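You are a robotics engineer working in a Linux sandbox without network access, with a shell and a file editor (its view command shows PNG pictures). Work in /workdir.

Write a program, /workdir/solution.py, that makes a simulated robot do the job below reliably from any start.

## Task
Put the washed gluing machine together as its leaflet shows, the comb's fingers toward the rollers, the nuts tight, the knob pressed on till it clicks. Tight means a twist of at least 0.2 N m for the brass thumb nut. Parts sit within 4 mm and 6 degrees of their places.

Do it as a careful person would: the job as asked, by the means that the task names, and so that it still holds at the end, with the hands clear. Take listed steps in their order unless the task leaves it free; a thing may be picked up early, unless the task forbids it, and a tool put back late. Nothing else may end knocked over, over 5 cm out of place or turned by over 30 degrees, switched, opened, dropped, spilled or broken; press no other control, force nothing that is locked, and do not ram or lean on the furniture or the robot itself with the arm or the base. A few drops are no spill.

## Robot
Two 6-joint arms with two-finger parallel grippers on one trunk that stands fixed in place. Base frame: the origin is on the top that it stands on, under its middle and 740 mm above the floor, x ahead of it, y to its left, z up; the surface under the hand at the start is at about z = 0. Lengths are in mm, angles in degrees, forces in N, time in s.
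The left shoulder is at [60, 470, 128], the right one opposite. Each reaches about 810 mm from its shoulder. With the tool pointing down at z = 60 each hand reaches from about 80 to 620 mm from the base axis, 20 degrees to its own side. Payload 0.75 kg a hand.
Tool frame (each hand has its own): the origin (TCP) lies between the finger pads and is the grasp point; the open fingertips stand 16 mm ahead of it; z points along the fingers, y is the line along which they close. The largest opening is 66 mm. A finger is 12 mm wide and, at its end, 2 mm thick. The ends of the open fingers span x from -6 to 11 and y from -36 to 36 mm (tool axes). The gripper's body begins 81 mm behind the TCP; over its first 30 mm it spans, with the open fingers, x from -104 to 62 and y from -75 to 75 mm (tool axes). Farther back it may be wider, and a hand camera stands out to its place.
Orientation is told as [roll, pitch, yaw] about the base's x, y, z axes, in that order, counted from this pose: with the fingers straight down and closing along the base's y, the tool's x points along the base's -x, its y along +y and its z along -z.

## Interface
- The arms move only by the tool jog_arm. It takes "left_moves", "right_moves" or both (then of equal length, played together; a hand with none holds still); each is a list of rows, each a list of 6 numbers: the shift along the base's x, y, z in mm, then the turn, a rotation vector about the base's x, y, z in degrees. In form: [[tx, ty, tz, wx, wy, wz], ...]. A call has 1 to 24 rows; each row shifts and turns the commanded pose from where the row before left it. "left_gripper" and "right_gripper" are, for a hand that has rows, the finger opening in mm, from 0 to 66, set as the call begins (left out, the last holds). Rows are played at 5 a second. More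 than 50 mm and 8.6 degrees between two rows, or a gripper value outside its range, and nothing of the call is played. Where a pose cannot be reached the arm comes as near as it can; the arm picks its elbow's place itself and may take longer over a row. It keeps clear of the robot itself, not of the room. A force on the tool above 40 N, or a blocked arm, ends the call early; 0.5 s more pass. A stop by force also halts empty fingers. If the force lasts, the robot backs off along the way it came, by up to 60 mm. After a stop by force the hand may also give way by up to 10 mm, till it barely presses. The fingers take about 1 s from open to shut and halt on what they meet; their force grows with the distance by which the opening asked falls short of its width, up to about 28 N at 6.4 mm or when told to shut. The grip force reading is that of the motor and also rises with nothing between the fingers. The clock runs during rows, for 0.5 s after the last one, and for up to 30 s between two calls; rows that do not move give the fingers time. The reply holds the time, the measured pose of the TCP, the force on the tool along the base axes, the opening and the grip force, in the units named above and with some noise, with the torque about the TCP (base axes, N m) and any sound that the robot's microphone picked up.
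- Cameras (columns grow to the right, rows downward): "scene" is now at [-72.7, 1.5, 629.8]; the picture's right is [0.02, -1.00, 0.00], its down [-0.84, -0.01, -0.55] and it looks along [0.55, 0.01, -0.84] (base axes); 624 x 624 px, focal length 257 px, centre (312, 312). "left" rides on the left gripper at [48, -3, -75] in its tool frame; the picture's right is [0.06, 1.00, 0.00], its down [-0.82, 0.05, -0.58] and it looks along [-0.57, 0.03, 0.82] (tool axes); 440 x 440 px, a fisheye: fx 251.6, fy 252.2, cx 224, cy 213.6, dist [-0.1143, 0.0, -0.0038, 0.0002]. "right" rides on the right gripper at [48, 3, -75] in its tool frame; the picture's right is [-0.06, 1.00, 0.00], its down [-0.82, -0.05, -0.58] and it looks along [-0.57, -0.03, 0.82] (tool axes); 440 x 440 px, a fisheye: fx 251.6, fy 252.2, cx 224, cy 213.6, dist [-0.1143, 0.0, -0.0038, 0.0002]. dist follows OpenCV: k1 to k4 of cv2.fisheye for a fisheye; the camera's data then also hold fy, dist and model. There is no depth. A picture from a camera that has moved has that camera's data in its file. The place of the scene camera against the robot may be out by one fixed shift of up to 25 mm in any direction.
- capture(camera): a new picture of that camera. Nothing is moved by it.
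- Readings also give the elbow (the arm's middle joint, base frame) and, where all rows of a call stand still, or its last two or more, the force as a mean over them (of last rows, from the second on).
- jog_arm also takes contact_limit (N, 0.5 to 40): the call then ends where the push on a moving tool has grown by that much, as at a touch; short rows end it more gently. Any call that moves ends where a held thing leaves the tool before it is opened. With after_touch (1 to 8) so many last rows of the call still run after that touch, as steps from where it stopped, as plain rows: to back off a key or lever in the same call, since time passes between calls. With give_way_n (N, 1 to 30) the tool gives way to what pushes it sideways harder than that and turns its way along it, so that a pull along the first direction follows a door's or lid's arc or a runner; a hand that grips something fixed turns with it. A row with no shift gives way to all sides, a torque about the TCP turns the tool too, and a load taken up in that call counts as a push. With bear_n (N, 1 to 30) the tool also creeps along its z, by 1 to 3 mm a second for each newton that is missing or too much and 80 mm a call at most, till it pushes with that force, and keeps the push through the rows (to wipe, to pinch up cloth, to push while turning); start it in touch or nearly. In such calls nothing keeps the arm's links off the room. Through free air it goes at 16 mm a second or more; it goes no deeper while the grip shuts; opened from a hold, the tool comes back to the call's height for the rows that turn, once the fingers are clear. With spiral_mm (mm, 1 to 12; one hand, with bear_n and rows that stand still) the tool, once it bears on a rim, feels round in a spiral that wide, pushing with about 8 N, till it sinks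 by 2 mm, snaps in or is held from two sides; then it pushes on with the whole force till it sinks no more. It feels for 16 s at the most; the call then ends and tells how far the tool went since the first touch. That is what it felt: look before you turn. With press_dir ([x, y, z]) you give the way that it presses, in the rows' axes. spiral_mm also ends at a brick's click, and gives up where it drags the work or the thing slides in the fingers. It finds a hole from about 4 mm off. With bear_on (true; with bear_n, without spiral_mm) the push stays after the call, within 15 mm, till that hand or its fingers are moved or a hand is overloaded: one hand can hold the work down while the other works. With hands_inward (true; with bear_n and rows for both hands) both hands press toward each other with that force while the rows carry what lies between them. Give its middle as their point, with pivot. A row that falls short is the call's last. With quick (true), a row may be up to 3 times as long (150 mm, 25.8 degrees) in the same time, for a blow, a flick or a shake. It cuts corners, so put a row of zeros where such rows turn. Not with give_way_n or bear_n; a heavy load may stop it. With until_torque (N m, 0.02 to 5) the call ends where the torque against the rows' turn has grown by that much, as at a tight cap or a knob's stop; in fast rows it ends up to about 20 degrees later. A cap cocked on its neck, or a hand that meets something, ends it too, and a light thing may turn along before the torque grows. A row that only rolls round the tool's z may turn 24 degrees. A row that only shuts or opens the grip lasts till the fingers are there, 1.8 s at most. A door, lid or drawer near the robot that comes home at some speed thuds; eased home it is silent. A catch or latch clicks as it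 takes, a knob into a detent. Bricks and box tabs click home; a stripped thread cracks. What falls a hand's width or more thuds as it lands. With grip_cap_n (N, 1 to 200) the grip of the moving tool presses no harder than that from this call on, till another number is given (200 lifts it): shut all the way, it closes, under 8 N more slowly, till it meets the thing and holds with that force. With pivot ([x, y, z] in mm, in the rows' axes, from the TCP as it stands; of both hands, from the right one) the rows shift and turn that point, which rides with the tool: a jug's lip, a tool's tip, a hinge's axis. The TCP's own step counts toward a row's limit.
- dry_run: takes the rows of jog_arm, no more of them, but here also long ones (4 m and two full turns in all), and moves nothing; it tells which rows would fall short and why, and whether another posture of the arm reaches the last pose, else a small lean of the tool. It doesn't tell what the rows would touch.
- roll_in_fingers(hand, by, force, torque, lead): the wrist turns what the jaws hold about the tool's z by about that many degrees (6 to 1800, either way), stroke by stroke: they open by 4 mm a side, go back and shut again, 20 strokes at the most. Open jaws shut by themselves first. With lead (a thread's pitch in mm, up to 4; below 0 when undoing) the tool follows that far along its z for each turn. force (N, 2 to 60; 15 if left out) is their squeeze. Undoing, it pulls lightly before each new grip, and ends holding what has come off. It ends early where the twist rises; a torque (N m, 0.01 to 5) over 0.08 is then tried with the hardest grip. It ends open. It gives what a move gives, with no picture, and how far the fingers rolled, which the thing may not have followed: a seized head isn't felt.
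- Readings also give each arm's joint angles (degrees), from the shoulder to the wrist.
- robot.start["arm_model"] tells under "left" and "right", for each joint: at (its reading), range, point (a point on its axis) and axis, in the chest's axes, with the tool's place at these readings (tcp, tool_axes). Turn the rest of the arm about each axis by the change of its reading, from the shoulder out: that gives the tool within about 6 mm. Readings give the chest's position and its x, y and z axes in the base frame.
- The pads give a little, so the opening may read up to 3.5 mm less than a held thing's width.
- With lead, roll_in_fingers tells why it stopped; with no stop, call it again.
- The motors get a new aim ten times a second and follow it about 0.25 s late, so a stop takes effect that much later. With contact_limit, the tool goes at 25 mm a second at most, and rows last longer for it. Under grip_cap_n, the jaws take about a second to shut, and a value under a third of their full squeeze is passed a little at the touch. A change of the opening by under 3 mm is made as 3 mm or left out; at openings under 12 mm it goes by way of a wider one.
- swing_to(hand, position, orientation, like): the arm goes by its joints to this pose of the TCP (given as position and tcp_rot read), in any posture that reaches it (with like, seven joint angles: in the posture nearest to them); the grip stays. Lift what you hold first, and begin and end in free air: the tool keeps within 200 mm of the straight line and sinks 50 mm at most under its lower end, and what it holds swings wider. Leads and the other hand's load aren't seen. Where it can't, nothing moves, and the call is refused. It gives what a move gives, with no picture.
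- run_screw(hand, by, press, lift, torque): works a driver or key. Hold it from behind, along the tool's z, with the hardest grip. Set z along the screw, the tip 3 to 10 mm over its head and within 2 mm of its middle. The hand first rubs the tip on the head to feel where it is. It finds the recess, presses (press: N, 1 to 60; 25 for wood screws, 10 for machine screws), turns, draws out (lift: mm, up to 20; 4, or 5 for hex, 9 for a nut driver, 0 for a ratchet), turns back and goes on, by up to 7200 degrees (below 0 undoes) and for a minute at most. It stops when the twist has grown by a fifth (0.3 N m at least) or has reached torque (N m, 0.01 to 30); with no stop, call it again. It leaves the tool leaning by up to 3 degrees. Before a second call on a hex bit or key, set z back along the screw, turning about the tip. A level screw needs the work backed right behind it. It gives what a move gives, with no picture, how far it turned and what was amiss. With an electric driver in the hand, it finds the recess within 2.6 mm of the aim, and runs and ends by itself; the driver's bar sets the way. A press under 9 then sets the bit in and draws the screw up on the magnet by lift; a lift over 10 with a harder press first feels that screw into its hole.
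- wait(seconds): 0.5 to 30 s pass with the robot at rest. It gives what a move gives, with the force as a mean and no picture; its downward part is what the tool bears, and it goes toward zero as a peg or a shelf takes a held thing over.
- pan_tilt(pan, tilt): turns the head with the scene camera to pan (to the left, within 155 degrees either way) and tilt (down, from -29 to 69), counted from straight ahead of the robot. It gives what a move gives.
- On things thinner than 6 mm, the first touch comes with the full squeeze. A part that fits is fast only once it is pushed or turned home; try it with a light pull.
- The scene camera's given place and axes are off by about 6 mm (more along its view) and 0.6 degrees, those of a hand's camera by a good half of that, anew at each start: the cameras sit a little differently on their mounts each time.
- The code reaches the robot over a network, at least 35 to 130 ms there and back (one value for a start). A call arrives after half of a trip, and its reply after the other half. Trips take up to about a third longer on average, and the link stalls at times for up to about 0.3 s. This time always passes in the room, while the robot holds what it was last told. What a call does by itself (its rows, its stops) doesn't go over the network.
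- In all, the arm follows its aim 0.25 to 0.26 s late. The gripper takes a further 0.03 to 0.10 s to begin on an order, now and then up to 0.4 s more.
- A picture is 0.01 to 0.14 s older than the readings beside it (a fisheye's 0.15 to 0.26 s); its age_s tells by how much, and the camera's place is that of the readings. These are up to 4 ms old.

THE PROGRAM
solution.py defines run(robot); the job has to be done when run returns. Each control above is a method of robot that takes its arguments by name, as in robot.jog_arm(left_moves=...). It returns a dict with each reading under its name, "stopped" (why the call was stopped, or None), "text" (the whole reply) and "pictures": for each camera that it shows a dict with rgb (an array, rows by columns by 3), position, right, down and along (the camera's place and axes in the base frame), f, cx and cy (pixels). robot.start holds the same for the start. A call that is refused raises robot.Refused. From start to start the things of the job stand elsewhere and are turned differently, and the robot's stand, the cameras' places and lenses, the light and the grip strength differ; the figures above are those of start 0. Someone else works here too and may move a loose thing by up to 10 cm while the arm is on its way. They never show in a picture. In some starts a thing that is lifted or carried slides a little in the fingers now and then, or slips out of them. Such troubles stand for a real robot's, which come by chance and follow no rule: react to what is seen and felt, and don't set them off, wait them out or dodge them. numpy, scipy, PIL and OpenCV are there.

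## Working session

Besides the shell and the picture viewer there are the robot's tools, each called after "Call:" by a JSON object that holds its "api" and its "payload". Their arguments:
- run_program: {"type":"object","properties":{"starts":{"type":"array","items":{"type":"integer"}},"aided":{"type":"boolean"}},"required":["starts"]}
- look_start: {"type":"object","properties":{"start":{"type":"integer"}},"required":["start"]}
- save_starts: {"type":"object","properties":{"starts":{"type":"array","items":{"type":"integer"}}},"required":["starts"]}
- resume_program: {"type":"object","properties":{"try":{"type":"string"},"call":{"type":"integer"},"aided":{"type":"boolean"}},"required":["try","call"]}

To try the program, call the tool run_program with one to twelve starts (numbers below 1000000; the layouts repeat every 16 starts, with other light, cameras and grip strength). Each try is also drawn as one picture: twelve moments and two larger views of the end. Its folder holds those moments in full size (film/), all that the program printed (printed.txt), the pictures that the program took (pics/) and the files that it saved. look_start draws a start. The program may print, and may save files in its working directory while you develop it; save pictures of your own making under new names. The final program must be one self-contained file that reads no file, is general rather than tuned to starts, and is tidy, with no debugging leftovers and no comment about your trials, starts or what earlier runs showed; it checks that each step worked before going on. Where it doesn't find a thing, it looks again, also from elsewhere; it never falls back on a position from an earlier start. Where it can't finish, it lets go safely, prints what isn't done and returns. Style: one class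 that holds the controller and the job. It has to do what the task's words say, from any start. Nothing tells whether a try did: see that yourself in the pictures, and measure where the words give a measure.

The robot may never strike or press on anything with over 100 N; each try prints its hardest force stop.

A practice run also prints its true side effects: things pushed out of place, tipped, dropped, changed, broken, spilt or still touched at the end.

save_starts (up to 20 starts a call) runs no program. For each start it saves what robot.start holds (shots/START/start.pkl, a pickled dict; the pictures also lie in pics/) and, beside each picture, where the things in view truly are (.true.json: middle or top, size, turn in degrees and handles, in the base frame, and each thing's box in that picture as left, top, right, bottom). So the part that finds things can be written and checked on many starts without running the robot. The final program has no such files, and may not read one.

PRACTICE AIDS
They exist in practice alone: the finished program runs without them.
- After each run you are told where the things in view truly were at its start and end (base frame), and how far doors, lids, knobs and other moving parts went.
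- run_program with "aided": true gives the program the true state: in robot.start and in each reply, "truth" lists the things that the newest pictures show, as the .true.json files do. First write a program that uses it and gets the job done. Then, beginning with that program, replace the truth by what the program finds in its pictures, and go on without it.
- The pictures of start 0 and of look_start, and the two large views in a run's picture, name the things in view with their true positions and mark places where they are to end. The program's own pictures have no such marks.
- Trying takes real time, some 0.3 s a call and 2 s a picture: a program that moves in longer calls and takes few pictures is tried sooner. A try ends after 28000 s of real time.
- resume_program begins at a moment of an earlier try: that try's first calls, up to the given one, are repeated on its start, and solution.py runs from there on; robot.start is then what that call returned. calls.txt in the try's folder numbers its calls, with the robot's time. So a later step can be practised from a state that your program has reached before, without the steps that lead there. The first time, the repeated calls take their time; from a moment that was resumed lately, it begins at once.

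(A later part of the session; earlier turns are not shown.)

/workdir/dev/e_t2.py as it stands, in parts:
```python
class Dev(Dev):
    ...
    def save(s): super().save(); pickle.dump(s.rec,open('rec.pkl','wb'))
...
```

```bash
cd /workdir; sed -n 1601,1900p solution.py
```

```text
                done = norm(spots - point) < 50
                if view:
                    self.scan(view, point, 0.75 * distance, kinds)
                    glare = np.any([~view.free] + blobs(view.tints == BURNT, 2500), 0)
                    clear = cv2.erode(np.uint8(~glare), disc(18)) & view.open
                    done |= (norm(spots - point) < 0.7 * distance) & (sample(clear, project(view, spots)) > 0)
                spots = spots[~done]

    def spot_frame(self):
        """Find the frame with the head's camera, turning the head if it isn't in sight."""
        picture = self.robot.start["pictures"]["scene"]
        for pan, tilt in ((0, 50), (25, 55), (-25, 55), (0, 35), (0, 65)):
            view = make_view(picture)
            for red in blobs(cv2.dilate(np.uint8(view.tints == RED), disc(2)), 500)[:1]:
                guess = pose(*on_level(view, middle(red), 25)[:2])
                fit = find_frame(view, guess, spread((20, 20, 20, 1.5, 1.5, 6)))
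                if fit.score > 0.3:
                    self.errors[:2] = self.focus[:2] = fit.pose[:2, 3]
                    view.pose = self.machine() @ inverse(fit.pose) @ view.pose
                    return self.chart(view)
            self.robot.pan_tilt(pan=pan, tilt=tilt)
            picture = self.robot.capture(camera="scene")["pictures"]["scene"]
        raise Setback("the machine's frame is not seen")

    def get_bearings(self):
        """Find the frame and the free table, calibrate both arms on the frame, and look for the parts."""
        for arm in self.arms:
            view = make_view(self.robot.start["pictures"][arm.hand])
            arm.mat = view.mat
            arm.mount = fit_fingers(view, arm.given, self.robot.start[arm.hand + "_finger_gap"])
        if self.walls is None:
            self.spot_frame()
        for arm, side in zip(self.arms, (-1, 1)):
            sightings = 0
            for distance, yaw, pitch, y in ((320, 0, 0, 30), (300, -70, -15, 20), (250, 30, 0, 80), (330, -60, -35, 0)):
                point = carry(self.machine(), np.array((0, side * y, 20)))
                if view := self.look_at(arm, point, distance, side * yaw, pitch, lost=True):
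                    self.chart(view)
                    sightings += view.sees_frame
            if sightings < 2:
                raise Setback(f"the {arm.hand} hand does not see the frame")
        self.survey()

    # ------------------------------------------------------------------ taking and leaving parts

    def refit(self, view, kind, place):
        """The exact pose of a part that should lie here."""
        fit = fit_edges(view, kind.shape, place, rest_doubt(view, kind, place, 3, 4, 3), self.standing())
        if fit.score < 0.4:
            raise Setback(f"the {kind.name} does not lie where it was seen")
        return nearest(kind, fit.pose, place)

    def forget(self, kind, point):
        self.loose = [part for part in self.loose if part.kind is not kind or norm(part.pose[:3, 3] - point) > 20]

    def give_up_on(self, part):
        """Drop a sighting that led nowhere, so that the part is looked for anew."""
        self.focus = part.pose[:3, 3]
        self.failures.append(self.focus)
        self.fallen.add(part.kind.name)
        self.forget(part.kind, self.focus)

    def grab(self, arm, kind, place):
        """With the open hand near a part, close in on it by sight, grip it and lift it."""
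        grasp = arm.hold.grasp
        goal = righted(kind, place) @ inverse(grasp)
        self.glide(arm, backed(goal, arm.hold.clear + 4))
        for within in (1.4, 1.4, 2, 3):
            self.line_up(arm, backed(goal, arm.hold.clear), TIP, -goal[:3, 2], 0.9)
            place = self.refit(self.look(arm), kind, place)
            goal = righted(kind, place) @ inverse(grasp)
            if norm(np.cross(carry(goal, TIP) - carry(self.tool(arm), TIP), goal[:3, 2])) < within:
                break
        else:
            raise Setback(f"the fingers do not line up with the {kind.name}")
        for least in (0, 1.5):
            depth = between(self.tool(arm), goal)[:3] @ goal[:3, 2]
            if depth > least:
                self.shift(arm, depth * goal[:3, 2], contact_limit=25)
        found = inverse(self.tool(arm)) @ goal @ grasp
        self.fingers(arm, 0)
        if not arm.width - 4.5 < self.gap(arm) < arm.width + 2:
            raise Setback(f"the fingers did not close on the {kind.name}")
        self.forget(kind, place[:3, 3])
        arm.held, arm.grasp = kind, pose(found[0, 3] - grasp[0, 3], 0, found[2, 3] - grasp[2, 3]) @ grasp
        self.lift(arm, 60)
        if not self.watch(arm):
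            raise Setback(f"the {kind.name} is not seen in the fingers")
        return place

    def take(self, part, plan):
        """Pick a part up as planned and give the arm; None if a close look shows that it lies otherwise."""
        kind, planned = part.kind, nearest(part.kind, part.pose, plan.pick @ plan.hold.grasp)
        arm = next(arm for arm in self.arms if arm.hand == plan.hand)
        self.worker, self.focus = arm, part.pose[:3, 3]
        arm.hold, arm.width, arm.origin = plan.hold, plan.hold.width, planned
        try:
            self.travel(arm, backed(plan.pick, 50), min(arm.width + plan.spare, 66))
            view = self.look(arm)
            places = [nearest(kind, fit.pose @ pose(yaw=yaw), planned) for fit in self.scan(view, self.focus, 70)
                      if fit.kind is kind for yaw in (0, 180 * (kind in ENDED))]
            place = next((place for place in places if gap_between(kind, planned, place) < 16), planned)
            if place is planned and not any(other is part for other in self.loose):
                return None
            arm.origin = self.grab(arm, kind, self.refit(view, kind, place))
        except Setback:
            self.tried.append(plan.pick)
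            self.give_up_on(part)
            raise
        return arm

    def watch(self, arm):
        """Look, and find how the part sits in the fingers.  Gives whether it is seen there."""
        view = self.look(arm)
        arm.grasp, fit = fit_held(view, arm.held, arm.grasp, arm.width, self.standing())
        return fit.score > 0.35

    def carried(self, arm):
        return self.tool(arm) @ arm.grasp

    def let_go(self, arm, spare=6, height=45, aside=0):
        """Open the fingers a little and draw them off upward; wider still, lest they drag a light part up."""
        self.fingers(arm, arm.width + spare)
        arm.held, closing = None, self.tool(arm)[:3, 1]
        up = unit(Z - closing[2] * closing) if abs(closing[2]) > 0.3 else Z
        self.shift(arm, 6 * up + aside)
        self.shift(arm, (height - 6) * up, 8, gap=arm.width + max(spare, 14 * (arm.width < 28)))

    def set_down(self, arm, place):
        """Leave the part on the table, to be taken anew."""
        kind = arm.held
        try:
            self.travel(arm, lifted(place, 45) @ inverse(arm.grasp))
            self.watch(arm)
            self.glide(arm, lifted(place, 12) @ inverse(arm.grasp))
            depth = min(self.carried(arm)[2, 3] - place[2, 3] + 3, carry(self.tool(arm), HAND_BODY)[:, 2].min())
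            self.shift(arm, -depth * Z, 3, contact_limit=25, halts=("was asked",))
        except Setback:
            self.tried.append(place @ inverse(arm.grasp))
            raise
        self.focus = np.r_[self.carried(arm)[:2, 3], place[2, 3]]
        self.let_go(arm)
        self.loose.append(Record(kind=kind, pose=rigid(place[:3, :3], self.focus), quality=1.1, shown=1, scale=1))
        self.scan(self.look(arm), self.focus, 70)

    def put_back(self, arm, place):
        """Leave the part in this pose if its hold allows that, else elsewhere on the table."""
        home = make_site(arm.held, place, 6, self.terrain())
        self.set_down(arm, plan_return(arm.hand, arm.held, arm.grasp, arm.width + 6, home))

    def trust(self, part):
        return part.quality - 0.3 * sum(norm(part.pose[:3, 3] - point) < 20 for point in self.failures)

    def candidates(self, kind):
        """The most trustworthy sightings of a kind, as many as there are such parts still to fit."""
        left = kind.count - sum(step.kind is kind for step in self.fitted)
        return sorted((part for part in self.loose if part.kind is kind), key=self.trust, reverse=True)[:left]

    def find_end(self, kind):
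        """Look at the knob or the brass roller so that its ends, which differ little, can be told apart."""
        distance, turn, pitch, shown = (150, 90, -20, bore_shown) if kind is KNOB else (240, 0, 0, stub_shown)
        for part in self.candidates(kind):
            self.focus, best, surety = part.pose[:3, 3], None, 0
            yaw = (heading_of(part.pose) + turn + 90) % 180 - 90
            for arm, back in itertools.product(self.by_distance(self.focus), (0, 180)):
                view = self.look_at(arm, self.focus, distance, yaw + back, pitch)
                fits = [fit for fit in self.scan(view, self.focus, 70) if fit.kind is kind] if view else []
                if fits and abs(lead := shown(view, fits[0].pose)) > surety:
                    best, surety = fits[0], abs(lead)
                    best.pose = best.pose @ pose(yaw=180 * (lead < 0))
                if surety > 0.25 or view and not fits:
                    break
            if best:
                self.loose = [other for other in self.loose if other.kind is not kind] + [best]
                return
            self.give_up_on(part)
        raise Setback(f"the ends of the {kind.name} are not seen")

    def choose(self, kind, goal):
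        """The part of a kind that is best brought to a goal, and the plan for its first move."""
        parts = self.candidates(kind)
        for spare in (12, 6):
            starts = [make_site(kind, righted(kind, part.pose), spare, self.terrain(part)) for part in parts]
            for planner, enough in ((plan_direct, DETOUR + 10), (plan_route, np.inf), (plan_shunt, np.inf)):
                plans = [planner(start, goal) for start in starts]
                for part, plan in sorted(zip(parts, plans), key=lambda pair: pair[1].cost):
                    if plan.cost < enough:
                        plan.spare = spare
                        return part, plan
        for part in parts:
            self.give_up_on(part)
        raise Setback(f"no {kind.name} is seen within reach")

    def fetch(self, step):
        """Get the part for a step into a hand in a hold that suits its seat.  Gives the arm."""
        kind = step.kind
        for _ in range(7):
            if kind in ENDED:
                self.find_end(kind)
            heights = (np.array((step.gate + 10, step.hover)) - step.room) * step.back[2]
            place = lifted(self.machine() @ step.seat, step.room)
            farther = self.by_distance(place[:3, 3])[1].hand if step.seat[1, 3] and len(self.fitted) > 2 else None
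            goal = make_site(kind, place, 5, self.terrain(), step.lean, heights, step.room - step.drop, farther)
            part, plan = self.choose(kind, goal)
            arm = self.take(part, plan)
            if arm and plan.end is goal:
                arm.seat = nearest(kind, step.seat, inverse(self.machine()) @ plan.place)
                arm.stance = plan.place @ inverse(plan.hold.grasp)
                return arm
            if arm:
                (self.put_back if self.swung(arm) else self.set_down)(arm, plan.place)
            elif kind in self.missing():
                self.search(kind)
        raise Setback(f"the {kind.name} cannot be got into a good hold")

    # ------------------------------------------------------------------ putting parts in

    def shortfall(self, step, place):
        """By how much the highest corner of a part in this pose stands off its seat."""
        place, cloud = inverse(self.machine()) @ place, step.kind.cloud
        return ((carry(place, cloud) - carry(nearest(step.kind, step.seat, place), cloud)) @ step.back).max()

    def over(self, arm, step, height, offset=0):
        """The tool's pose with the part this far short of its seat."""
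        place = moved(arm.seat, np.r_[height * step.back + offset, 0, 0, 0])
        return self.machine() @ place @ inverse(arm.grasp)

    def swung(self, arm):
        return norm(between(arm.hold.grasp, arm.grasp)[3:]) > 13

    def check_hold(self, arm):
        if self.swung(arm):
            raise Setback(f"the {arm.held.name} has swung round in the fingers")

    def approach(self, arm, step):
        """Carry the part to a little short of its gate."""
        self.check_hold(arm)
        self.focus = (self.machine() @ step.seat)[:3, 3]
        self.travel(arm, self.over(arm, step, step.hover))
        self.watch(arm)
        self.check_hold(arm)
        self.glide(arm, self.over(arm, step, step.gate + 9))
        self.watch(arm)

    def peck(self, arm, step, offset):
        """Line the part up just short of its gates and try it.  Gives whether it passed."""
        self.check_hold(arm)
        foot = carry(arm.grasp, (step.kind.cloud @ arm.seat[2, :3]).min() * arm.seat[2, :3])
        self.line_up(arm, self.over(arm, step, step.gate + 4.5, offset), foot, Z)
        way = np.zeros(3)
        for gate in step.gates:
            goal = self.over(arm, step, max(gate - 8, -3))
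            stroke = (carry(goal, foot) - carry(self.tool(arm), foot)) * Z
            self.shift(arm, stroke, 3.5)
            way -= stroke
            for rubbed in (False, True):
                self.watch(arm)
                if self.shortfall(step, self.carried(arm)) < gate - step.past:
                    break
                if rubbed or not step.rub:
                    self.shift(arm, way, 8)
                    return False
                self.rub(arm)
        return True

    def rub(self, arm):
        """Work the hand to and fro, so that a part that has caught on an edge slides off it."""
        out = unit((self.tool(arm)[:3, 3] - SHOULDERS[arm.hand]) * (1, 1, 0))
        soft = math.sin(math.radians(min(arm.aim[2], 90))) ** 2  # a stretched arm is stiff along its length
        self.trace(arm, np.outer((3, 6, 7, 4, 1, -2, -5, -7, -7, -4, -1, 2, 5, 6, 3, 0), soft * out)
                   + np.outer((2, 4, 5, 5, 5, 4, 2, 0, -2, -4, -5, -5, -4, -2, 0, 0), np.cross(Z, out)))

    def insert(self, arm, step):
        """Get the part past its gates, by trying it at spots round where it is seen to go."""
        for k in range(14):
            turn = step.misses % 22 * (k > 0)
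            if self.peck(arm, step, 0.55 * math.sqrt(max(turn - 1, 0)) * spin(2, 137.5 * turn) @ Y):
                return
            step.misses += 1
        raise Setback(f"the {step.kind.name} does not go in")

    def lower(self, arm, step):
        """Bring the part home from its gate."""
        for attempt in range(4):
            short = self.shortfall(step, self.carried(arm)) - step.drop
            if short < step.slack + min(attempt, 2):
                return
            if attempt < 2:
                self.shift(arm, -Z * (short + (0 if step.drop else 2)), 6)
            elif attempt == 2:
                self.rub(arm)
            self.watch(arm)
        raise Setback(f"the {step.kind.name} does not go home")

    def put_in(self, arm, step):
        """Leave a part in its seat."""
        self.insert(arm, step)
        self.lower(arm, step)
        if step.nudge.any():
            self.shift(arm, step.nudge)
```

```bash
cd /workdir; sed -n 1901,2170p solution.py
```

```text
        self.let_go(arm, aside=-0.7 * step.nudge)

    def mount(self, arm, step):
        """Bring the held part to its seat.  If it leaves the hand there, it counts as on until it is looked at."""
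        finish = self.start_nut if step.kind is NUT else self.start_knob if step.kind is KNOB else self.put_in
        arrived = False
        try:
            self.approach(arm, step)
            arrived = True
            finish(arm, step)
        except Setback:
            self.tried += [arm.stance] * (arm.held is not None)
            raise
        finally:
            self.fitted += [step] * (arrived and arm.held is None)

    def locate(self, step, enough):
        """The pose of the last part and how far it is off.  Unless a view shows it near enough to its place,
        the middle one of three views counts.  It may not be there at all."""
        arm, found = self.worker, []
        stances = [None] * (max(step.kind.plan) < 100) + [(210, 0, -15), (170, 60, -25), (170, -60, -25)]
        for stance in stances[:3]:
            view = self.look_at(arm, (self.machine() @ step.seat)[:3, 3], *stance) if stance else self.look(arm)
            place = self.machine() @ arm.seat
            if view and (seen := fit_seated(view, step, place, self.standing()[:-1])) is not None:
                miss = between(place, seen)
                found.append((seen, max(norm(miss[:3]), 0.8 * norm(miss[3:]), abs(self.shortfall(step, seen)))))
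                if found[-1][1] < enough:
                    return found[-1]
        if not found:
            self.fitted.pop()
            self.fallen.add(step.kind.name)
            raise Setback(f"the {step.kind.name} is not seen in its place")
        return sorted(found, key=lambda pair: pair[1])[(len(found) - 1) // 2]

    def inspect(self, step):
        """See that the last part sits well in its place; if not, take it out and put it in again."""
        arm, (found, error) = self.worker, self.locate(step, 3.2)
        if error < 4:
            return
        self.fitted.pop()
        try:
            self.travel(arm, backed(found @ inverse(arm.hold.grasp), 50), min(arm.width + 8, 66))
            self.grab(arm, step.kind, self.refit(self.look(arm), step.kind, found))
        finally:
            self.fitted += [step] * (arm.held is None)
        self.mount(arm, step)
        raise Setback(f"the {step.kind.name} sat badly and was put in anew")

    # ------------------------------------------------------------------ the nuts

    def wrist_twist(self, arm):
        """The torque that the last joint works against, clockwise from above."""
        return -forward(arm.hand, self.motors(arm))[:3, 2] @ self.reading[arm.hand + "_moment"]

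    def stroke(self, arm):
        """Turn a nut on quickly, as far as the wrist goes.  Gives whether it turned freely."""
        self.roll(arm, STROKE, until_torque=0.15, halts=("torque", "left the tool"))
        return not self.reading["stopped"]

    def draw_up(self, arm, step, enough):
        """Turn a nut on in small steps until it takes enough twist.  Gives the highest that lasted for two steps.

        The wrist also works against friction and, if the nut is held off its middle, against a push to the side.
        """
        twists, peak = [0], 0
        while arm.aim[5] < STROKE + 8 and len(twists) < 16 and peak < enough:
            self.roll(arm, arm.aim[5] + 5, halts=("left the tool",))
            push = self.reading[arm.hand + "_contact_force"]
            if norm(push) > 25 or self.gap(arm) < arm.width - 3.5:
                break
            twists.append(self.wrist_twist(arm) - np.median(arm.idle) - 0.004 * max(norm(push[:2]) - 3, 0))
            peak = max(peak, np.mean(twists[-2:]))
        step.seated = peak > TIGHT / 2 or len(twists) < 16
        return peak

    def start_nut(self, arm, step):
        """Put a nut on its stud and turn it into the thread."""
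        step.arm, step.seated = arm, False
        self.insert(arm, step)
        arm.held = None
        self.stroke(arm)
        self.let_go(arm, 16, 18)

    def regrip(self, arm, step):
        """Turn the wrist back above a nut, and take it anew, well clear of the cap bar."""
        def grip(yaw=None):
            upright = (pose(yaw=heading_of(self.tool(arm)) if yaw is None else yaw) @ DOWN)[:3, :3]
            return rigid(upright, (self.machine() @ step.seat)[:3, 3] + 0.5 * Z - upright @ NUT_PAD)

        if gap_between(NUT, self.tool(arm), lifted(grip(), 18)) > 14:
            self.travel(arm, lifted(grip(joints(arm.hand, grip())[0]), 50), arm.width + 16)
            self.look(arm)
            self.glide(arm, lifted(grip(), 20))
        self.roll(arm, -STROKE)
        self.look(arm)
        goal = grip()
        self.line_up(arm, lifted(goal, 8), NUT_PAD, Z, 1)
        self.shift(arm, Z * (goal[2, 3] - self.tool(arm)[2, 3]))
        self.fingers(arm, 0)
        if self.gap(arm) < 12 and not step.seated and step is self.fitted[-1]:
            self.fitted.pop()
            self.fallen.add(NUT.name)
        if not arm.width - 4.5 < self.gap(arm) < arm.width + 2:
            raise Setback("the fingers did not close on the nut on its stud")

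    def tighten(self, arm, step):
        """Run a nut down in quick strokes until it resists, then draw it up slowly, measuring the twist.

        It is taken well beyond tight; less far if the fingers keep slipping on it before that.
        """
        self.worker, enough = arm, 1.45 * TIGHT
        for _ in range(18):
            self.regrip(arm, step)
            reached = 0
            if not step.seated and self.stroke(arm):
                arm.idle.append(self.wrist_twist(arm))
            else:
                reached = self.draw_up(arm, step, enough)
            self.let_go(arm, 16, 18)
            if reached >= enough:
                return self.shift(arm, 30 * Z, 8)
            if reached > TIGHT:
                enough = max(enough - 0.15 * TIGHT, 1.05 * TIGHT)
        raise Setback("the nut does not come tight")

    def fasten(self, step):
        """Tighten a nut.  The second one on a cap bar slackens the first, so both are then gone over again."""
        pair = [nut for nut in self.fitted if nut.kind is NUT and nut.seat[1, 3] == step.seat[1, 3]]
        for nut in [step] + pair * (len(pair) > 1):
            self.tighten(nut.arm, nut)

    # ------------------------------------------------------------------ the knob

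    def start_knob(self, arm, step):
        """Set the knob against the shaft's end and feel round for the bore."""
        self.clicked = False
        for k in range(5):
            self.check_hold(arm)
            offset = spin(1, 90 * k) @ Z * 1.5 * (k > 0)
            self.line_up(arm, self.over(arm, step, step.gate + 3, offset), carry(arm.grasp, 14 * Y), step.back)
            self.play(arm, [arm.aim] * 3, halts=("",), bear_n=12, spiral_mm=4, press_dir=(-step.back).tolist())
            self.anchor(arm)
            self.watch(arm)
            miss = between(self.machine() @ arm.seat, self.carried(arm))[:3]
            if miss @ step.back < step.gate - 5 and norm(np.cross(miss, step.back)) < 4:
                return self.let_go(arm)
            self.shift(arm, step.back * (step.gate + 12 - miss @ step.back))
            self.watch(arm)
        raise Setback("the knob does not go on the shaft")

    def press_home(self, step):
        """Push on the knob's face with the shut fingertips, harder and harder until it clicks."""
        self.locate(step, np.inf)
        if self.clicked:
            return
        corner, face = np.array((8.7, 0, TIP[2])), (self.machine() @ step.seat)[:3, 3] + 14 * step.back
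        site, options = Record(terrain=self.terrain(), heights=(0, 0), sink=0, twist=200), []
        for arm, lean, yaw in itertools.product(self.arms, (60, 50, 40, 30), (0, 15, -15)):
            turn = (pose(roll=lean, yaw=yaw) @ pose(yaw=-90) @ DOWN)[:3, :3]
            tool = rigid(turn, face + 14 * step.back - turn @ corner)
            options.append((stance_cost(arm.hand, tool, 0, site) - 1.1 * lean_cost(tool) + abs(yaw) / 5, arm, tool))
        cost, arm, tool = min(options, key=lambda option: option[0])
        if cost == np.inf:
            raise Setback("there is no room to press the knob")
        self.travel(arm, moved(tool, np.r_[15 * step.back, 0, 0, 0]), 20)
        self.look(arm)
        self.fingers(arm, 0)
        self.line_up(arm, tool, corner, step.back, 1)
        self.shift(arm, -17 * step.back, 4)
        touch = arm.aim
        for force in (8, 14, 19, 24, 28, 32):
            aim = touch + giving(arm.hand, self.motors(arm), corner, -force * step.back)
            self.play(arm, list(np.linspace(arm.aim, aim, 5)[1:]) + [aim] * 2)
            if self.clicked:
                break
        self.play(arm, list(np.linspace(arm.aim, touch, 8)[1:]))
        self.shift(arm, 30 * step.back, 8)
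        if not self.clicked:
            raise Setback("the knob does not click")

    # ------------------------------------------------------------------ the job

    def missing(self):
        sure = [part for part in self.loose if self.trust(part) > 0.9] + self.fitted
        return [kind for kind in KINDS if sum(part.kind is kind for part in sure) < kind.count]

    def search(self, kind):
        """Look for a part that is missing: where the work was, round that place, then all over the table."""
        for k in range(7):
            if k and kind not in self.missing():
                return
            point = (self.focus + spin(2, 150 * k) @ X * (110 * (k > 0))) * (1, 1, 0)
            for arm in self.by_distance(point):
                if view := self.look_at(arm, point, 260, 40 * (k % 3 - 1) * (k > 0)):
                    self.scan(view, point, 160)
                    break
        self.fallen.add(kind.name)
        self.survey(240, 60 * len(self.failures) % 180 - 60, self.missing())

    def free_hands(self):
        """After a setback: put back what a hand still holds, and draw the hands off the work."""
        for arm in self.arms:
            if arm.held:
                if arm.held is KNOB:
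                    self.shift(arm, -20 * Y)
                depth = -self.clearance(carry(self.carried(arm), arm.held.cloud))
                self.lift(arm, np.clip(depth + 20, 0, 150))
                self.watch(arm)
                self.put_back(arm, arm.origin)
            elif not arm.parked:
                self.fingers(arm, np.clip(self.gap(arm) + 6, arm.width + 6, 66))
                depth = -self.clearance(carry(self.tool(arm), self.body(arm)))
                self.shift(arm, -np.clip(depth + 55, 0, 30) * self.tool(arm)[:3, 2], 8)

    def persist(self, action, kind=None):
        """Try an action until it works, clearing up and looking again after a setback.  Gives whether it did."""
        for attempt in range(10):
            try:
                if attempt:
                    self.free_hands()
                if attempt and kind:
                    self.search(kind)
                action()
                return True
            except (Setback, ValueError, IndexError, cv2.error) as setback:
                print(f"Setback: {setback}.")
        return False

    def do(self, number):
        """One step of the leaflet: put the part on, unless it is on already, and make sure of it."""
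        step = STEPS[number]
        if len(self.fitted) == number:
            self.mount(self.fetch(step), step)
        (self.fasten if step.kind is NUT else self.press_home if step.kind is KNOB else self.inspect)(step)

    def unload(self):
        """The last resort for a part that cannot be put back: lower it to what is beneath, and let go."""
        for arm in self.arms:
            if arm.held:
                lowest = carry(self.carried(arm), arm.held.cloud)[:, 2].min()
                self.shift(arm, -Z * min(lowest, 115), contact_limit=10, halts=("",))
                self.let_go(arm)

    def withdraw(self):
        for arm in sorted(self.arms, key=lambda arm: arm is not self.worker):
            self.park(arm)

    def assemble(self):
        """The whole job.  Gives the numbers of the steps that are not done."""
        undone = list(range(len(STEPS)))
        if not self.persist(self.get_bearings):
            return undone
        for number, step in enumerate(STEPS):
            if self.persist(functools.partial(self.do, number), step.kind):
                undone.remove(number)
            elif not self.persist(self.free_hands) or len(self.fitted) == number:
                break
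        with contextlib.suppress(Setback):
            self.unload()
        self.persist(self.withdraw)
        return undone


def run(robot):
    undone = Assembler(robot).assemble()
    for number in undone:
        print(f"Not done: step {number + 1}, the {STEPS[number].kind.name}.")
    if not undone:
        print("The gluing machine is put together.")
```

```bash
cd /workdir; cp solution.py solution_final_ctx15.py; cp -r src src_bak15; md5sum solution.py
```

```text
ac660e3ad5b374b62a65c033e777b1ab  solution.py
```

Call:
{"api": "run_program", "payload": {"starts": [1024,1025,1026,1027,1028,1029,1030,1031]}}

```text
start 1024: the program ran to its end; ended at 2168 s after 1167 calls; force stops 0; side effects: none; picture: runs/063_start1024/film.png
truly, at the start (base frame, mm): glue pan middle [482.0, -75.0, 14.0], turned 92.0 degrees; bronze half bearing middle [157.0, 75.0, 8.0], turned 44.0 degrees; white spacer block middle [400.0, -383.0, 21.0], turned -49.0 degrees; bronze half bearing middle [230.0, -333.0, 8.0], turned -56.0 degrees; black cap bar middle [218.0, -255.0, 6.0], turned -24.0 degrees; bronze half bearing middle [410.0, -177.0, 8.0], turned -88.0 degrees; white spacer block middle [217.0, -165.0, 21.0], turned 94.0 degrees; bronze half bearing middle [305.0, -315.0, 8.0], turned -69.0 degrees; black cap bar middle [406.0, -481.0, 6.0], turned 100.0 degrees; brass glue roller middle [231.0, 277.0, 38.0], turned -177.0 degrees; rubber feed roller middle [300.0, 289.0, 28.0], turned -177.0 degrees; steel metering roller middle [360.0, 293.0, 27.0], turned -177.0 degrees; pick-off comb middle [468.0, 248.0, 22.0], turned 113.0 degrees; brass thumb nut middle [271.0, -396.0, 7.0], turned 132.0 degrees; brass thumb nut middle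 [392.0, 48.0, 7.0], turned 55.0 degrees; brass thumb nut middle [155.0, -25.0, 7.0], turned -167.0 degrees
truly, at the end (base frame, mm): glue pan middle [300.0, 1.0, 22.0], turned 90.0 degrees; bronze half bearing middle [300.0, 101.0, 44.0], turned 90.0 degrees; white spacer block middle [300.0, 101.0, 73.0], turned 90.0 degrees; bronze half bearing middle [300.0, -100.0, 102.0], turned -90.0 degrees; black cap bar middle [300.0, -100.0, 117.0], turned -90.0 degrees; white spacer block middle [300.0, -100.0, 73.0], turned 90.0 degrees; bronze half bearing middle [300.0, 100.0, 102.0], turned 90.0 degrees; black cap bar middle [300.0, 99.0, 117.0], turned -90.0 degrees; brass glue roller middle [299.0, -6.0, 52.0], turned 180.0 degrees; rubber feed roller middle [300.0, 2.0, 94.0], turned 0.0 degrees; steel metering roller middle [342.0, -1.0, 52.0], turned 0.0 degrees; pick-off comb middle [262.0, 0.0, 67.0], turned -90.0 degrees; brass thumb nut middle [325.0, -100.0, 130.0], turned 166.0 degrees; brass thumb nut middle [275.0, 100.0, 130.0], turned -29.0 degrees; brass thumb nut middle [325.0, 100.0, 130.0], turned -165.0 degrees; brass thumb nut middle [275.0, -100.0, 130.0], turned -103.0 degrees
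Setback: the pan does not lie where it was seen.
Setback: the knob does not click.
The gluing machine is put together.

start 1025: the program ran to its end; ended at 2329 s after 1122 calls; force stops 0; side effects: none; picture: runs/063_start1025/film.png
truly, at the start (base frame, mm): glue pan middle [438.0, 64.0, 14.0], turned -90.0 degrees; bronze half bearing middle [106.0, 16.0, 8.0], turned 160.0 degrees; white spacer block middle [316.0, 163.0, 21.0], turned 177.0 degrees; bronze half bearing middle [247.0, -304.0, 8.0], turned -53.0 degrees; black cap bar middle [545.0, -462.0, 6.0], turned -86.0 degrees; bronze half bearing middle [270.0, -193.0, 8.0], turned 127.0 degrees; white spacer block middle [557.0, -340.0, 21.0], turned -103.0 degrees; bronze half bearing middle [120.0, -301.0, 8.0], turned -125.0 degrees; black cap bar middle [459.0, -115.0, 6.0], turned 178.0 degrees; brass glue roller middle [261.0, 383.0, 38.0], turned 159.0 degrees; rubber feed roller middle [328.0, 365.0, 28.0], turned 159.0 degrees; steel metering roller middle [384.0, 343.0, 27.0], turned 159.0 degrees; pick-off comb middle [517.0, 360.0, 11.0], turned -91.0 degrees; brass thumb nut middle [268.0, -410.0, 7.0], turned -132.0 degrees; brass thumb nut middle [197.0, -234.0, 7.0], turned -72.0 degrees; brass thumb nut middle [439.0, -339.0, 7.0], turned -89.0 degrees
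truly, at the end (base frame, mm): glue pan middle [300.0, 1.0, 22.0], turned 90.0 degrees; white spacer block middle [300.0, 100.0, 73.0], turned -90.0 degrees; bronze half bearing middle [300.0, 100.0, 102.0], turned 90.0 degrees; black cap bar middle [300.0, 100.0, 117.0], turned 90.0 degrees; bronze half bearing middle [300.0, 100.0, 44.0], turned -90.0 degrees; white spacer block middle [300.0, -100.0, 73.0], turned -90.0 degrees; bronze half bearing middle [300.0, -100.0, 102.0], turned 90.0 degrees; black cap bar middle [301.0, -100.0, 117.0], turned 91.0 degrees; brass glue roller middle [301.0, -6.0, 52.0], turned -180.0 degrees; rubber feed roller middle [301.0, 0.0, 94.0], turned -180.0 degrees; steel metering roller middle [342.0, -1.0, 52.0], turned 0.0 degrees; pick-off comb middle [263.0, 0.0, 67.0], turned -90.0 degrees; brass thumb nut middle [275.0, -100.0, 130.0], turned -97.0 degrees; brass thumb nut middle [275.0, 100.0, 130.0], turned -86.0 degrees; brass thumb nut middle [325.0, -100.0, 130.0], turned -53.0 degrees; brass thumb nut middle [325.0, 100.0, 130.0], turned 53.0 degrees
Setback: the bearing slipped out of the left hand.
The gluing machine is put together.

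start 1026: the program ran to its end; ended at 2841 s after 1382 calls; force stops 0; side effects: none; picture: runs/063_start1026/film.png
truly, at the start (base frame, mm): glue pan middle [457.0, 92.0, 14.0], turned 105.0 degrees; bronze half bearing middle [560.0, -418.0, 8.0], turned 6.0 degrees; white spacer block middle [178.0, -293.0, 21.0], turned -155.0 degrees; bronze half bearing middle [252.0, -332.0, 8.0], turned -99.0 degrees; black cap bar middle [154.0, -103.0, 6.0], turned 86.0 degrees; bronze half bearing middle [443.0, -228.0, 8.0], turned -81.0 degrees; white spacer block middle [539.0, -347.0, 21.0], turned 129.0 degrees; bronze half bearing middle [377.0, -417.0, 8.0], turned -58.0 degrees; black cap bar middle [321.0, -306.0, 6.0], turned 12.0 degrees; brass glue roller middle [159.0, 244.0, 38.0], turned 174.0 degrees; rubber feed roller middle [229.0, 245.0, 28.0], turned 174.0 degrees; steel metering roller middle [289.0, 239.0, 27.0], turned 174.0 degrees; pick-off comb middle [346.0, 214.0, 24.0], turned 78.0 degrees; brass thumb nut middle [390.0, -273.0, 7.0], turned 144.0 degrees; brass thumb nut middle [68.0, -261.0, 7.0], turned -24.0 degrees; brass thumb nut middle [173.0, -192.0, 7.0], turned -152.0 degrees
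truly, at the end (base frame, mm): glue pan middle [300.0, -51.0, 22.0], turned 90.0 degrees; bronze half bearing middle [300.0, 50.0, 44.0], turned -90.0 degrees; white spacer block middle [300.0, 50.0, 73.0], turned -90.0 degrees; black cap bar middle [300.0, 49.0, 117.0], turned -90.0 degrees; bronze half bearing middle [300.0, -150.0, 102.0], turned -90.0 degrees; white spacer block middle [300.0, -150.0, 73.0], turned -90.0 degrees; bronze half bearing middle [300.0, 50.0, 102.0], turned 90.0 degrees; black cap bar middle [301.0, -150.0, 117.0], turned -89.0 degrees; brass glue roller middle [300.0, -57.0, 52.0], turned 180.0 degrees; rubber feed roller middle [300.0, -49.0, 94.0], turned -180.0 degrees; steel metering roller middle [342.0, -51.0, 52.0], turned 0.0 degrees; pick-off comb middle [263.0, -50.0, 67.0], turned -90.0 degrees; brass thumb nut middle [275.0, -150.0, 130.0], turned 180.0 degrees; brass thumb nut middle [325.0, 50.0, 130.0], turned -44.0 degrees; brass thumb nut middle [275.0, 50.0, 130.0], turned -133.0 degrees; brass thumb nut middle [325.0, -150.0, 130.0], turned -69.0 degrees
Setback: the bearing does not lie where it was seen.
Setback: the bearing slipped out of the right hand.
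Setback: the bearing slipped out of the left hand.
Setback: the knob has swung round in the fingers.
The gluing machine is put together.

start 1027: the program ran to its end; ended at 2212 s after 1110 calls; force stops 0; side effects: none; picture: runs/063_start1027/film.png
truly, at the start (base frame, mm): 
truly, at the end (base frame, mm): glue pan middle [301.0, -51.0, 22.0], turned -90.0 degrees; white spacer block middle [300.0, -150.0, 73.0], turned -90.0 degrees; bronze half bearing middle [300.0, -150.0, 102.0], turned -90.0 degrees; black cap bar middle [300.0, 50.0, 117.0], turned 90.0 degrees; bronze half bearing middle [300.0, 50.0, 44.0], turned 90.0 degrees; white spacer block middle [300.0, 50.0, 73.0], turned 90.0 degrees; bronze half bearing middle [300.0, 50.0, 102.0], turned 90.0 degrees; black cap bar middle [301.0, -150.0, 117.0], turned -90.0 degrees; brass glue roller middle [300.0, -57.0, 52.0], turned -180.0 degrees; rubber feed roller middle [301.0, -49.0, 94.0], turned -180.0 degrees; steel metering roller middle [342.0, -50.0, 52.0], turned 180.0 degrees; pick-off comb middle [263.0, -50.0, 67.0], turned -90.0 degrees; brass thumb nut middle [275.0, -150.0, 130.0], turned 103.0 degrees; brass thumb nut middle [325.0, 50.0, 130.0], turned 154.0 degrees; brass thumb nut middle [325.0, -150.0, 130.0], turned 171.0 degrees; brass thumb nut middle [275.0, 50.0, 130.0], turned 9.0 degrees
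Setback: no comb is seen within reach.
Setback: the comb cannot be got into a good hold.
The gluing machine is put together.

start 1028: the program ran to its end; ended at 2418 s after 1302 calls; force stops 0; side effects: none; picture: runs/063_start1028/film.png
truly, at the start (base frame, mm): glue pan middle [451.0, -44.0, 14.0], turned 95.0 degrees; bronze half bearing middle [167.0, -90.0, 8.0], turned -143.0 degrees; white spacer block middle [312.0, -285.0, 21.0], turned 158.0 degrees; bronze half bearing middle [119.0, -324.0, 8.0], turned -130.0 degrees; black cap bar middle [445.0, -174.0, 6.0], turned -67.0 degrees; bronze half bearing middle [164.0, -226.0, 8.0], turned -60.0 degrees; white spacer block middle [255.0, -517.0, 21.0], turned -1.0 degrees; bronze half bearing middle [278.0, -350.0, 8.0], turned -125.0 degrees; black cap bar middle [476.0, -349.0, 6.0], turned 105.0 degrees; brass glue roller middle [158.0, 262.0, 38.0], turned 178.0 degrees; rubber feed roller middle [228.0, 267.0, 28.0], turned 178.0 degrees; steel metering roller middle [288.0, 265.0, 27.0], turned 178.0 degrees; pick-off comb middle [497.0, 275.0, 11.0], turned 89.0 degrees; brass thumb nut middle [378.0, -383.0, 7.0], turned -1.0 degrees; brass thumb nut middle [208.0, -543.0, 7.0], turned -2.0 degrees; brass thumb nut middle [333.0, -384.0, 7.0], turned -77.0 degrees
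truly, at the end (base frame, mm): glue pan middle [301.0, -49.0, 22.0], turned 90.0 degrees; bronze half bearing middle [300.0, 51.0, 44.0], turned -90.0 degrees; white spacer block middle [300.0, 51.0, 73.0], turned -90.0 degrees; bronze half bearing middle [300.0, -150.0, 102.0], turned -90.0 degrees; black cap bar middle [300.0, -150.0, 117.0], turned 90.0 degrees; white spacer block middle [300.0, -150.0, 73.0], turned -90.0 degrees; bronze half bearing middle [300.0, 50.0, 102.0], turned 90.0 degrees; black cap bar middle [299.0, 51.0, 117.0], turned -90.0 degrees; brass glue roller middle [300.0, -56.0, 52.0], turned -180.0 degrees; rubber feed roller middle [300.0, -50.0, 94.0], turned 0.0 degrees; steel metering roller middle [342.0, -49.0, 52.0], turned 180.0 degrees; pick-off comb middle [263.0, -50.0, 67.0], turned -90.0 degrees; brass thumb nut middle [275.0, 50.0, 130.0], turned 76.0 degrees; brass thumb nut middle [275.0, -150.0, 130.0], turned 18.0 degrees; brass thumb nut middle [325.0, 50.0, 130.0], turned -25.0 degrees; brass thumb nut middle [325.0, -150.0, 130.0], turned 8.0 degrees
The gluing machine is put together.

start 1029: the program ran to its end; ended at 2208 s after 1248 calls; force stops 0; side effects: none; picture: runs/063_start1029/film.png
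truly, at the start (base frame, mm): glue pan middle [474.0, 17.0, 14.0], turned -94.0 degrees; bronze half bearing middle [491.0, -535.0, 8.0], turned 41.0 degrees; white spacer block middle [269.0, -450.0, 21.0], turned -48.0 degrees; bronze half bearing middle [306.0, -320.0, 8.0], turned -71.0 degrees; black cap bar middle [444.0, -149.0, 6.0], turned 47.0 degrees; bronze half bearing middle [256.0, -213.0, 8.0], turned -90.0 degrees; white spacer block middle [217.0, -95.0, 21.0], turned -174.0 degrees; bronze half bearing middle [150.0, -363.0, 8.0], turned -96.0 degrees; black cap bar middle [381.0, -390.0, 6.0], turned 122.0 degrees; brass glue roller middle [180.0, 287.0, 38.0], turned 175.0 degrees; rubber feed roller middle [250.0, 288.0, 28.0], turned 175.0 degrees; steel metering roller middle [310.0, 282.0, 27.0], turned 175.0 degrees; pick-off comb middle [452.0, 310.0, 19.0], turned 18.0 degrees; brass thumb nut middle [369.0, -519.0, 7.0], turned -155.0 degrees; brass thumb nut middle [127.0, -86.0, 7.0], turned 8.0 degrees; brass thumb nut middle [229.0, -255.0, 7.0], turned -76.0 degrees
truly, at the end (base frame, mm): glue pan middle [301.0, -49.0, 22.0], turned -90.0 degrees; bronze half bearing middle [300.0, 50.0, 44.0], turned 90.0 degrees; white spacer block middle [300.0, 51.0, 73.0], turned 90.0 degrees; bronze half bearing middle [300.0, 50.0, 102.0], turned 90.0 degrees; black cap bar middle [300.0, -150.0, 117.0], turned -90.0 degrees; white spacer block middle [300.0, -150.0, 73.0], turned 90.0 degrees; bronze half bearing middle [300.0, -150.0, 102.0], turned -90.0 degrees; black cap bar middle [300.0, 50.0, 117.0], turned -90.0 degrees; brass glue roller middle [300.0, -56.0, 52.0], turned -180.0 degrees; rubber feed roller middle [301.0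, -51.0, 94.0], turned -180.0 degrees; steel metering roller middle [342.0, -51.0, 52.0], turned 180.0 degrees; pick-off comb middle [263.0, -51.0, 67.0], turned -90.0 degrees; brass thumb nut middle [325.0, -150.0, 130.0], turned -102.0 degrees; brass thumb nut middle [325.0, 50.0, 130.0], turned 33.0 degrees; brass thumb nut middle [275.0, 50.0, 130.0], turned -26.0 degrees; brass thumb nut middle [275.0, -150.0, 130.0], turned -5.0 degrees
The gluing machine is put together.

start 1030: the program ran to its end; ended at 2193 s after 1098 calls; force stops 0; side effects: none; picture: runs/063_start1030/film.png
truly, at the start (base frame, mm): 
truly, at the end (base frame, mm): glue pan middle [300.0, 0.0, 22.0], turned -89.0 degrees; bronze half bearing middle [300.0, 100.0, 44.0], turned -90.0 degrees; white spacer block middle [300.0, 100.0, 73.0], turned 90.0 degrees; bronze half bearing middle [300.0, -100.0, 102.0], turned 90.0 degrees; black cap bar middle [299.0, 100.0, 117.0], turned -90.0 degrees; white spacer block middle [300.0, -100.0, 73.0], turned 90.0 degrees; bronze half bearing middle [300.0, 100.0, 102.0], turned 90.0 degrees; black cap bar middle [301.0, -99.0, 117.0], turned 90.0 degrees; brass glue roller middle [300.0, -7.0, 52.0], turned 0.0 degrees; rubber feed roller middle [300.0, 1.0, 94.0], turned 0.0 degrees; steel metering roller middle [342.0, -1.0, 52.0], turned 0.0 degrees; pick-off comb middle [262.0, 1.0, 67.0], turned -90.0 degrees; brass thumb nut middle [325.0, 100.0, 130.0], turned 1.0 degrees; brass thumb nut middle [325.0, -100.0, 130.0], turned 151.0 degrees; brass thumb nut middle [275.0, -100.0, 130.0], turned -91.0 degrees; brass thumb nut middle [275.0, 100.0, 130.0], turned 3.0 degrees
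Setback: the spacer slipped out of the left hand.
Setback: the rubber roller slipped out of the left hand.
The gluing machine is put together.

start 1031: the program ran to its end; ended at 2188 s after 1199 calls; force stops 0; side effects: none; picture: runs/063_start1031/film.png
truly, at the start (base frame, mm): 
truly, at the end (base frame, mm): glue pan middle [300.0, -49.0, 22.0], turned 90.0 degrees; white spacer block middle [300.0, -150.0, 73.0], turned 90.0 degrees; bronze half bearing middle [300.0, 50.0, 102.0], turned 90.0 degrees; black cap bar middle [300.0, 50.0, 117.0], turned -90.0 degrees; bronze half bearing middle [300.0, 50.0, 44.0], turned 90.0 degrees; white spacer block middle [300.0, 50.0, 73.0], turned -90.0 degrees; bronze half bearing middle [300.0, -150.0, 102.0], turned -90.0 degrees; black cap bar middle [300.0, -150.0, 117.0], turned 90.0 degrees; brass glue roller middle [299.0, -56.0, 52.0], turned -180.0 degrees; rubber feed roller middle [299.0, -51.0, 94.0], turned 0.0 degrees; steel metering roller middle [342.0, -51.0, 52.0], turned 180.0 degrees; pick-off comb middle [263.0, -51.0, 67.0], turned -90.0 degrees; brass thumb nut middle [325.0, 50.0, 130.0], turned 18.0 degrees; brass thumb nut middle [325.0, -150.0, 130.0], turned 141.0 degrees; brass thumb nut middle [275.0, 50.0, 130.0], turned -159.0 degrees; brass thumb nut middle [275.0, -150.0, 130.0], turned -147.0 degrees
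The gluing machine is put together.
```

```bash
cd /workdir; md5sum solution.py solution_final_ctx15.py; ls runs | tail -10; ls runs/063_start1024 runs/063_start1024/film; cat dev/lastpics.py; for d in runs/063_*; do echo $d $(grep -c -i "snap\|click" $d/calls.txt); done; tail -5 runs/063_start1024/calls.txt | cut -c1-300
```

```text
ac660e3ad5b374b62a65c033e777b1ab  solution.py
ac660e3ad5b374b62a65c033e777b1ab  solution_final_ctx15.py
062_start264
062_start75
063_start1024
063_start1025
063_start1026
063_start1027
063_start1028
063_start1029
063_start1030
063_start1031
runs/063_start1024:
calls.txt
film
film.png
pics
printed.txt
solution.py

runs/063_start1024/film:
00_0s.png
01_57s.png
02_125s.png
03_213s.png
04_341s.png
05_523s.png
06_723s.png
07_959s.png
08_1182s.png
09_1454s.png
10_1790s.png
11_2168s.png
import sys,glob,os
from PIL import Image, ImageDraw
runs=sorted(glob.glob('/workdir/runs/%s_*'%sys.argv[1]))
W=330
im=Image.new('RGB',(4*W,((len(runs)+1)//2)*W))
for i,r in enumerate(runs):
    ps=sorted(glob.glob(r+'/pics/*.png'),key=lambda p:int(os.path.basename(p).split('_')[0]))
    a=Image.open(ps[-1]).convert('RGB').resize((W,W),Image.LANCZOS)
    f=sorted(glob.glob(r+'/film/*.png'))[-1]
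    b=Image.open(f).convert('RGB'); s=b.size[0]/624
    b=b.crop([int(s*v) for v in (230,230,430,430)]).resize((W,W),Image.LANCZOS)
    x,y=(i%2)*2*W,(i//2)*W
    im.paste(a,(x,y)); im.paste(b,(x+W,y))
    ImageDraw.Draw(im).text((x+3,y+3),os.path.basename(r)+' '+os.path.basename(ps[-1]),fill=(255,255,0))
im.save('/tmp/a.png')
runs/063_start1024 0
runs/063_start1025 0
runs/063_start1026 0
runs/063_start1027 0
runs/063_start1028 0
runs/063_start1029 0
runs/063_start1030 0
runs/063_start1031 0
1163 2155.5 s jog_arm
1164 2157.3 s jog_arm
1165 2159.3 s jog_arm
1166 2160.7 s jog_arm
1167 2168.4 s jog_arm
```

View /workdir/runs/063_start1024/film.png

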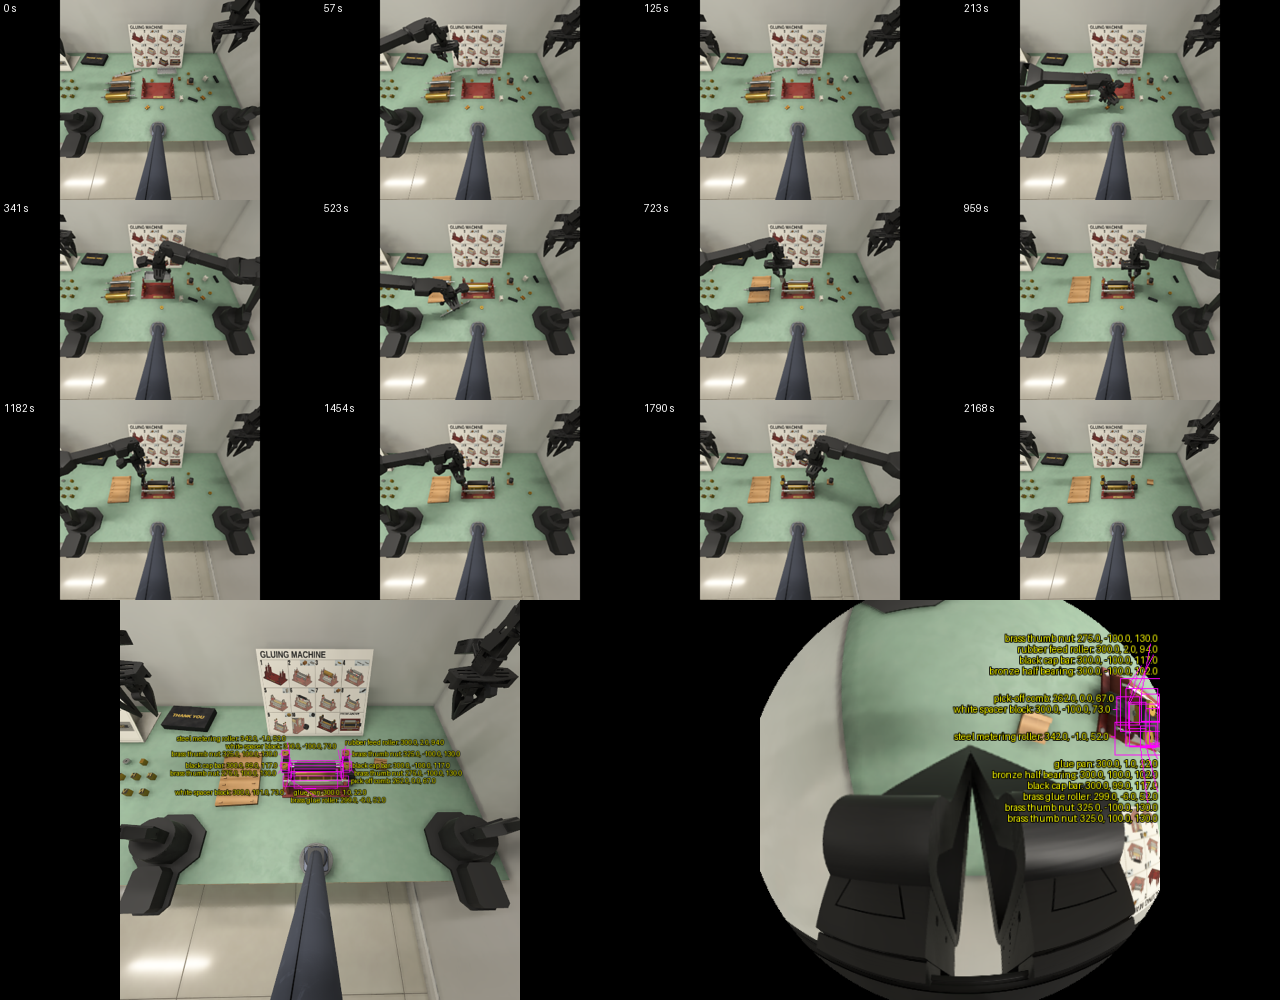

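```bash
cd /workdir/dev; cat > lastpics.py <<'E'
import sys,glob,os
import numpy as np
from PIL import Image, ImageDraw
runs=sorted(glob.glob('/workdir/runs/%s_*'%sys.argv[1]))
W=330
im=Image.new('RGB',(4*W,((len(runs)+1)//2)*W))
for i,r in enumerate(runs):
    ps=sorted(glob.glob(r+'/pics/*.png'),key=lambda p:int(os.path.basename(p).split('_')[0]))
    a=Image.open(ps[-1]).convert('RGB').resize((W,W),Image.LANCZOS)
    f=sorted(glob.glob(r+'/film/*.png'))[-1]
    b=Image.open(f).convert('RGB'); p=np.asarray(b).astype(int)
    red=(p[...,0]>1.9*p[...,1])&(p[...,0]>1.7*p[...,2])&(p[...,0]>50)
    red[:150]=0
    cy,cx=np.median(np.argwhere(red),0)
    b=b.crop((int(cx-60),int(cy-70),int(cx+60),int(cy+50))).resize((W,W),Image.LANCZOS)
    x,y=(i%2)*2*W,(i//2)*W
    im.paste(a,(x,y)); im.paste(b,(x+W,y))
    ImageDraw.Draw(im).text((x+3,y+3),os.path.basename(r)+' '+os.path.basename(ps[-1]),fill=(255,255,0))
im.save('/tmp/a.png')
E
python lastpics.py 063
```

```text
(no output)
```

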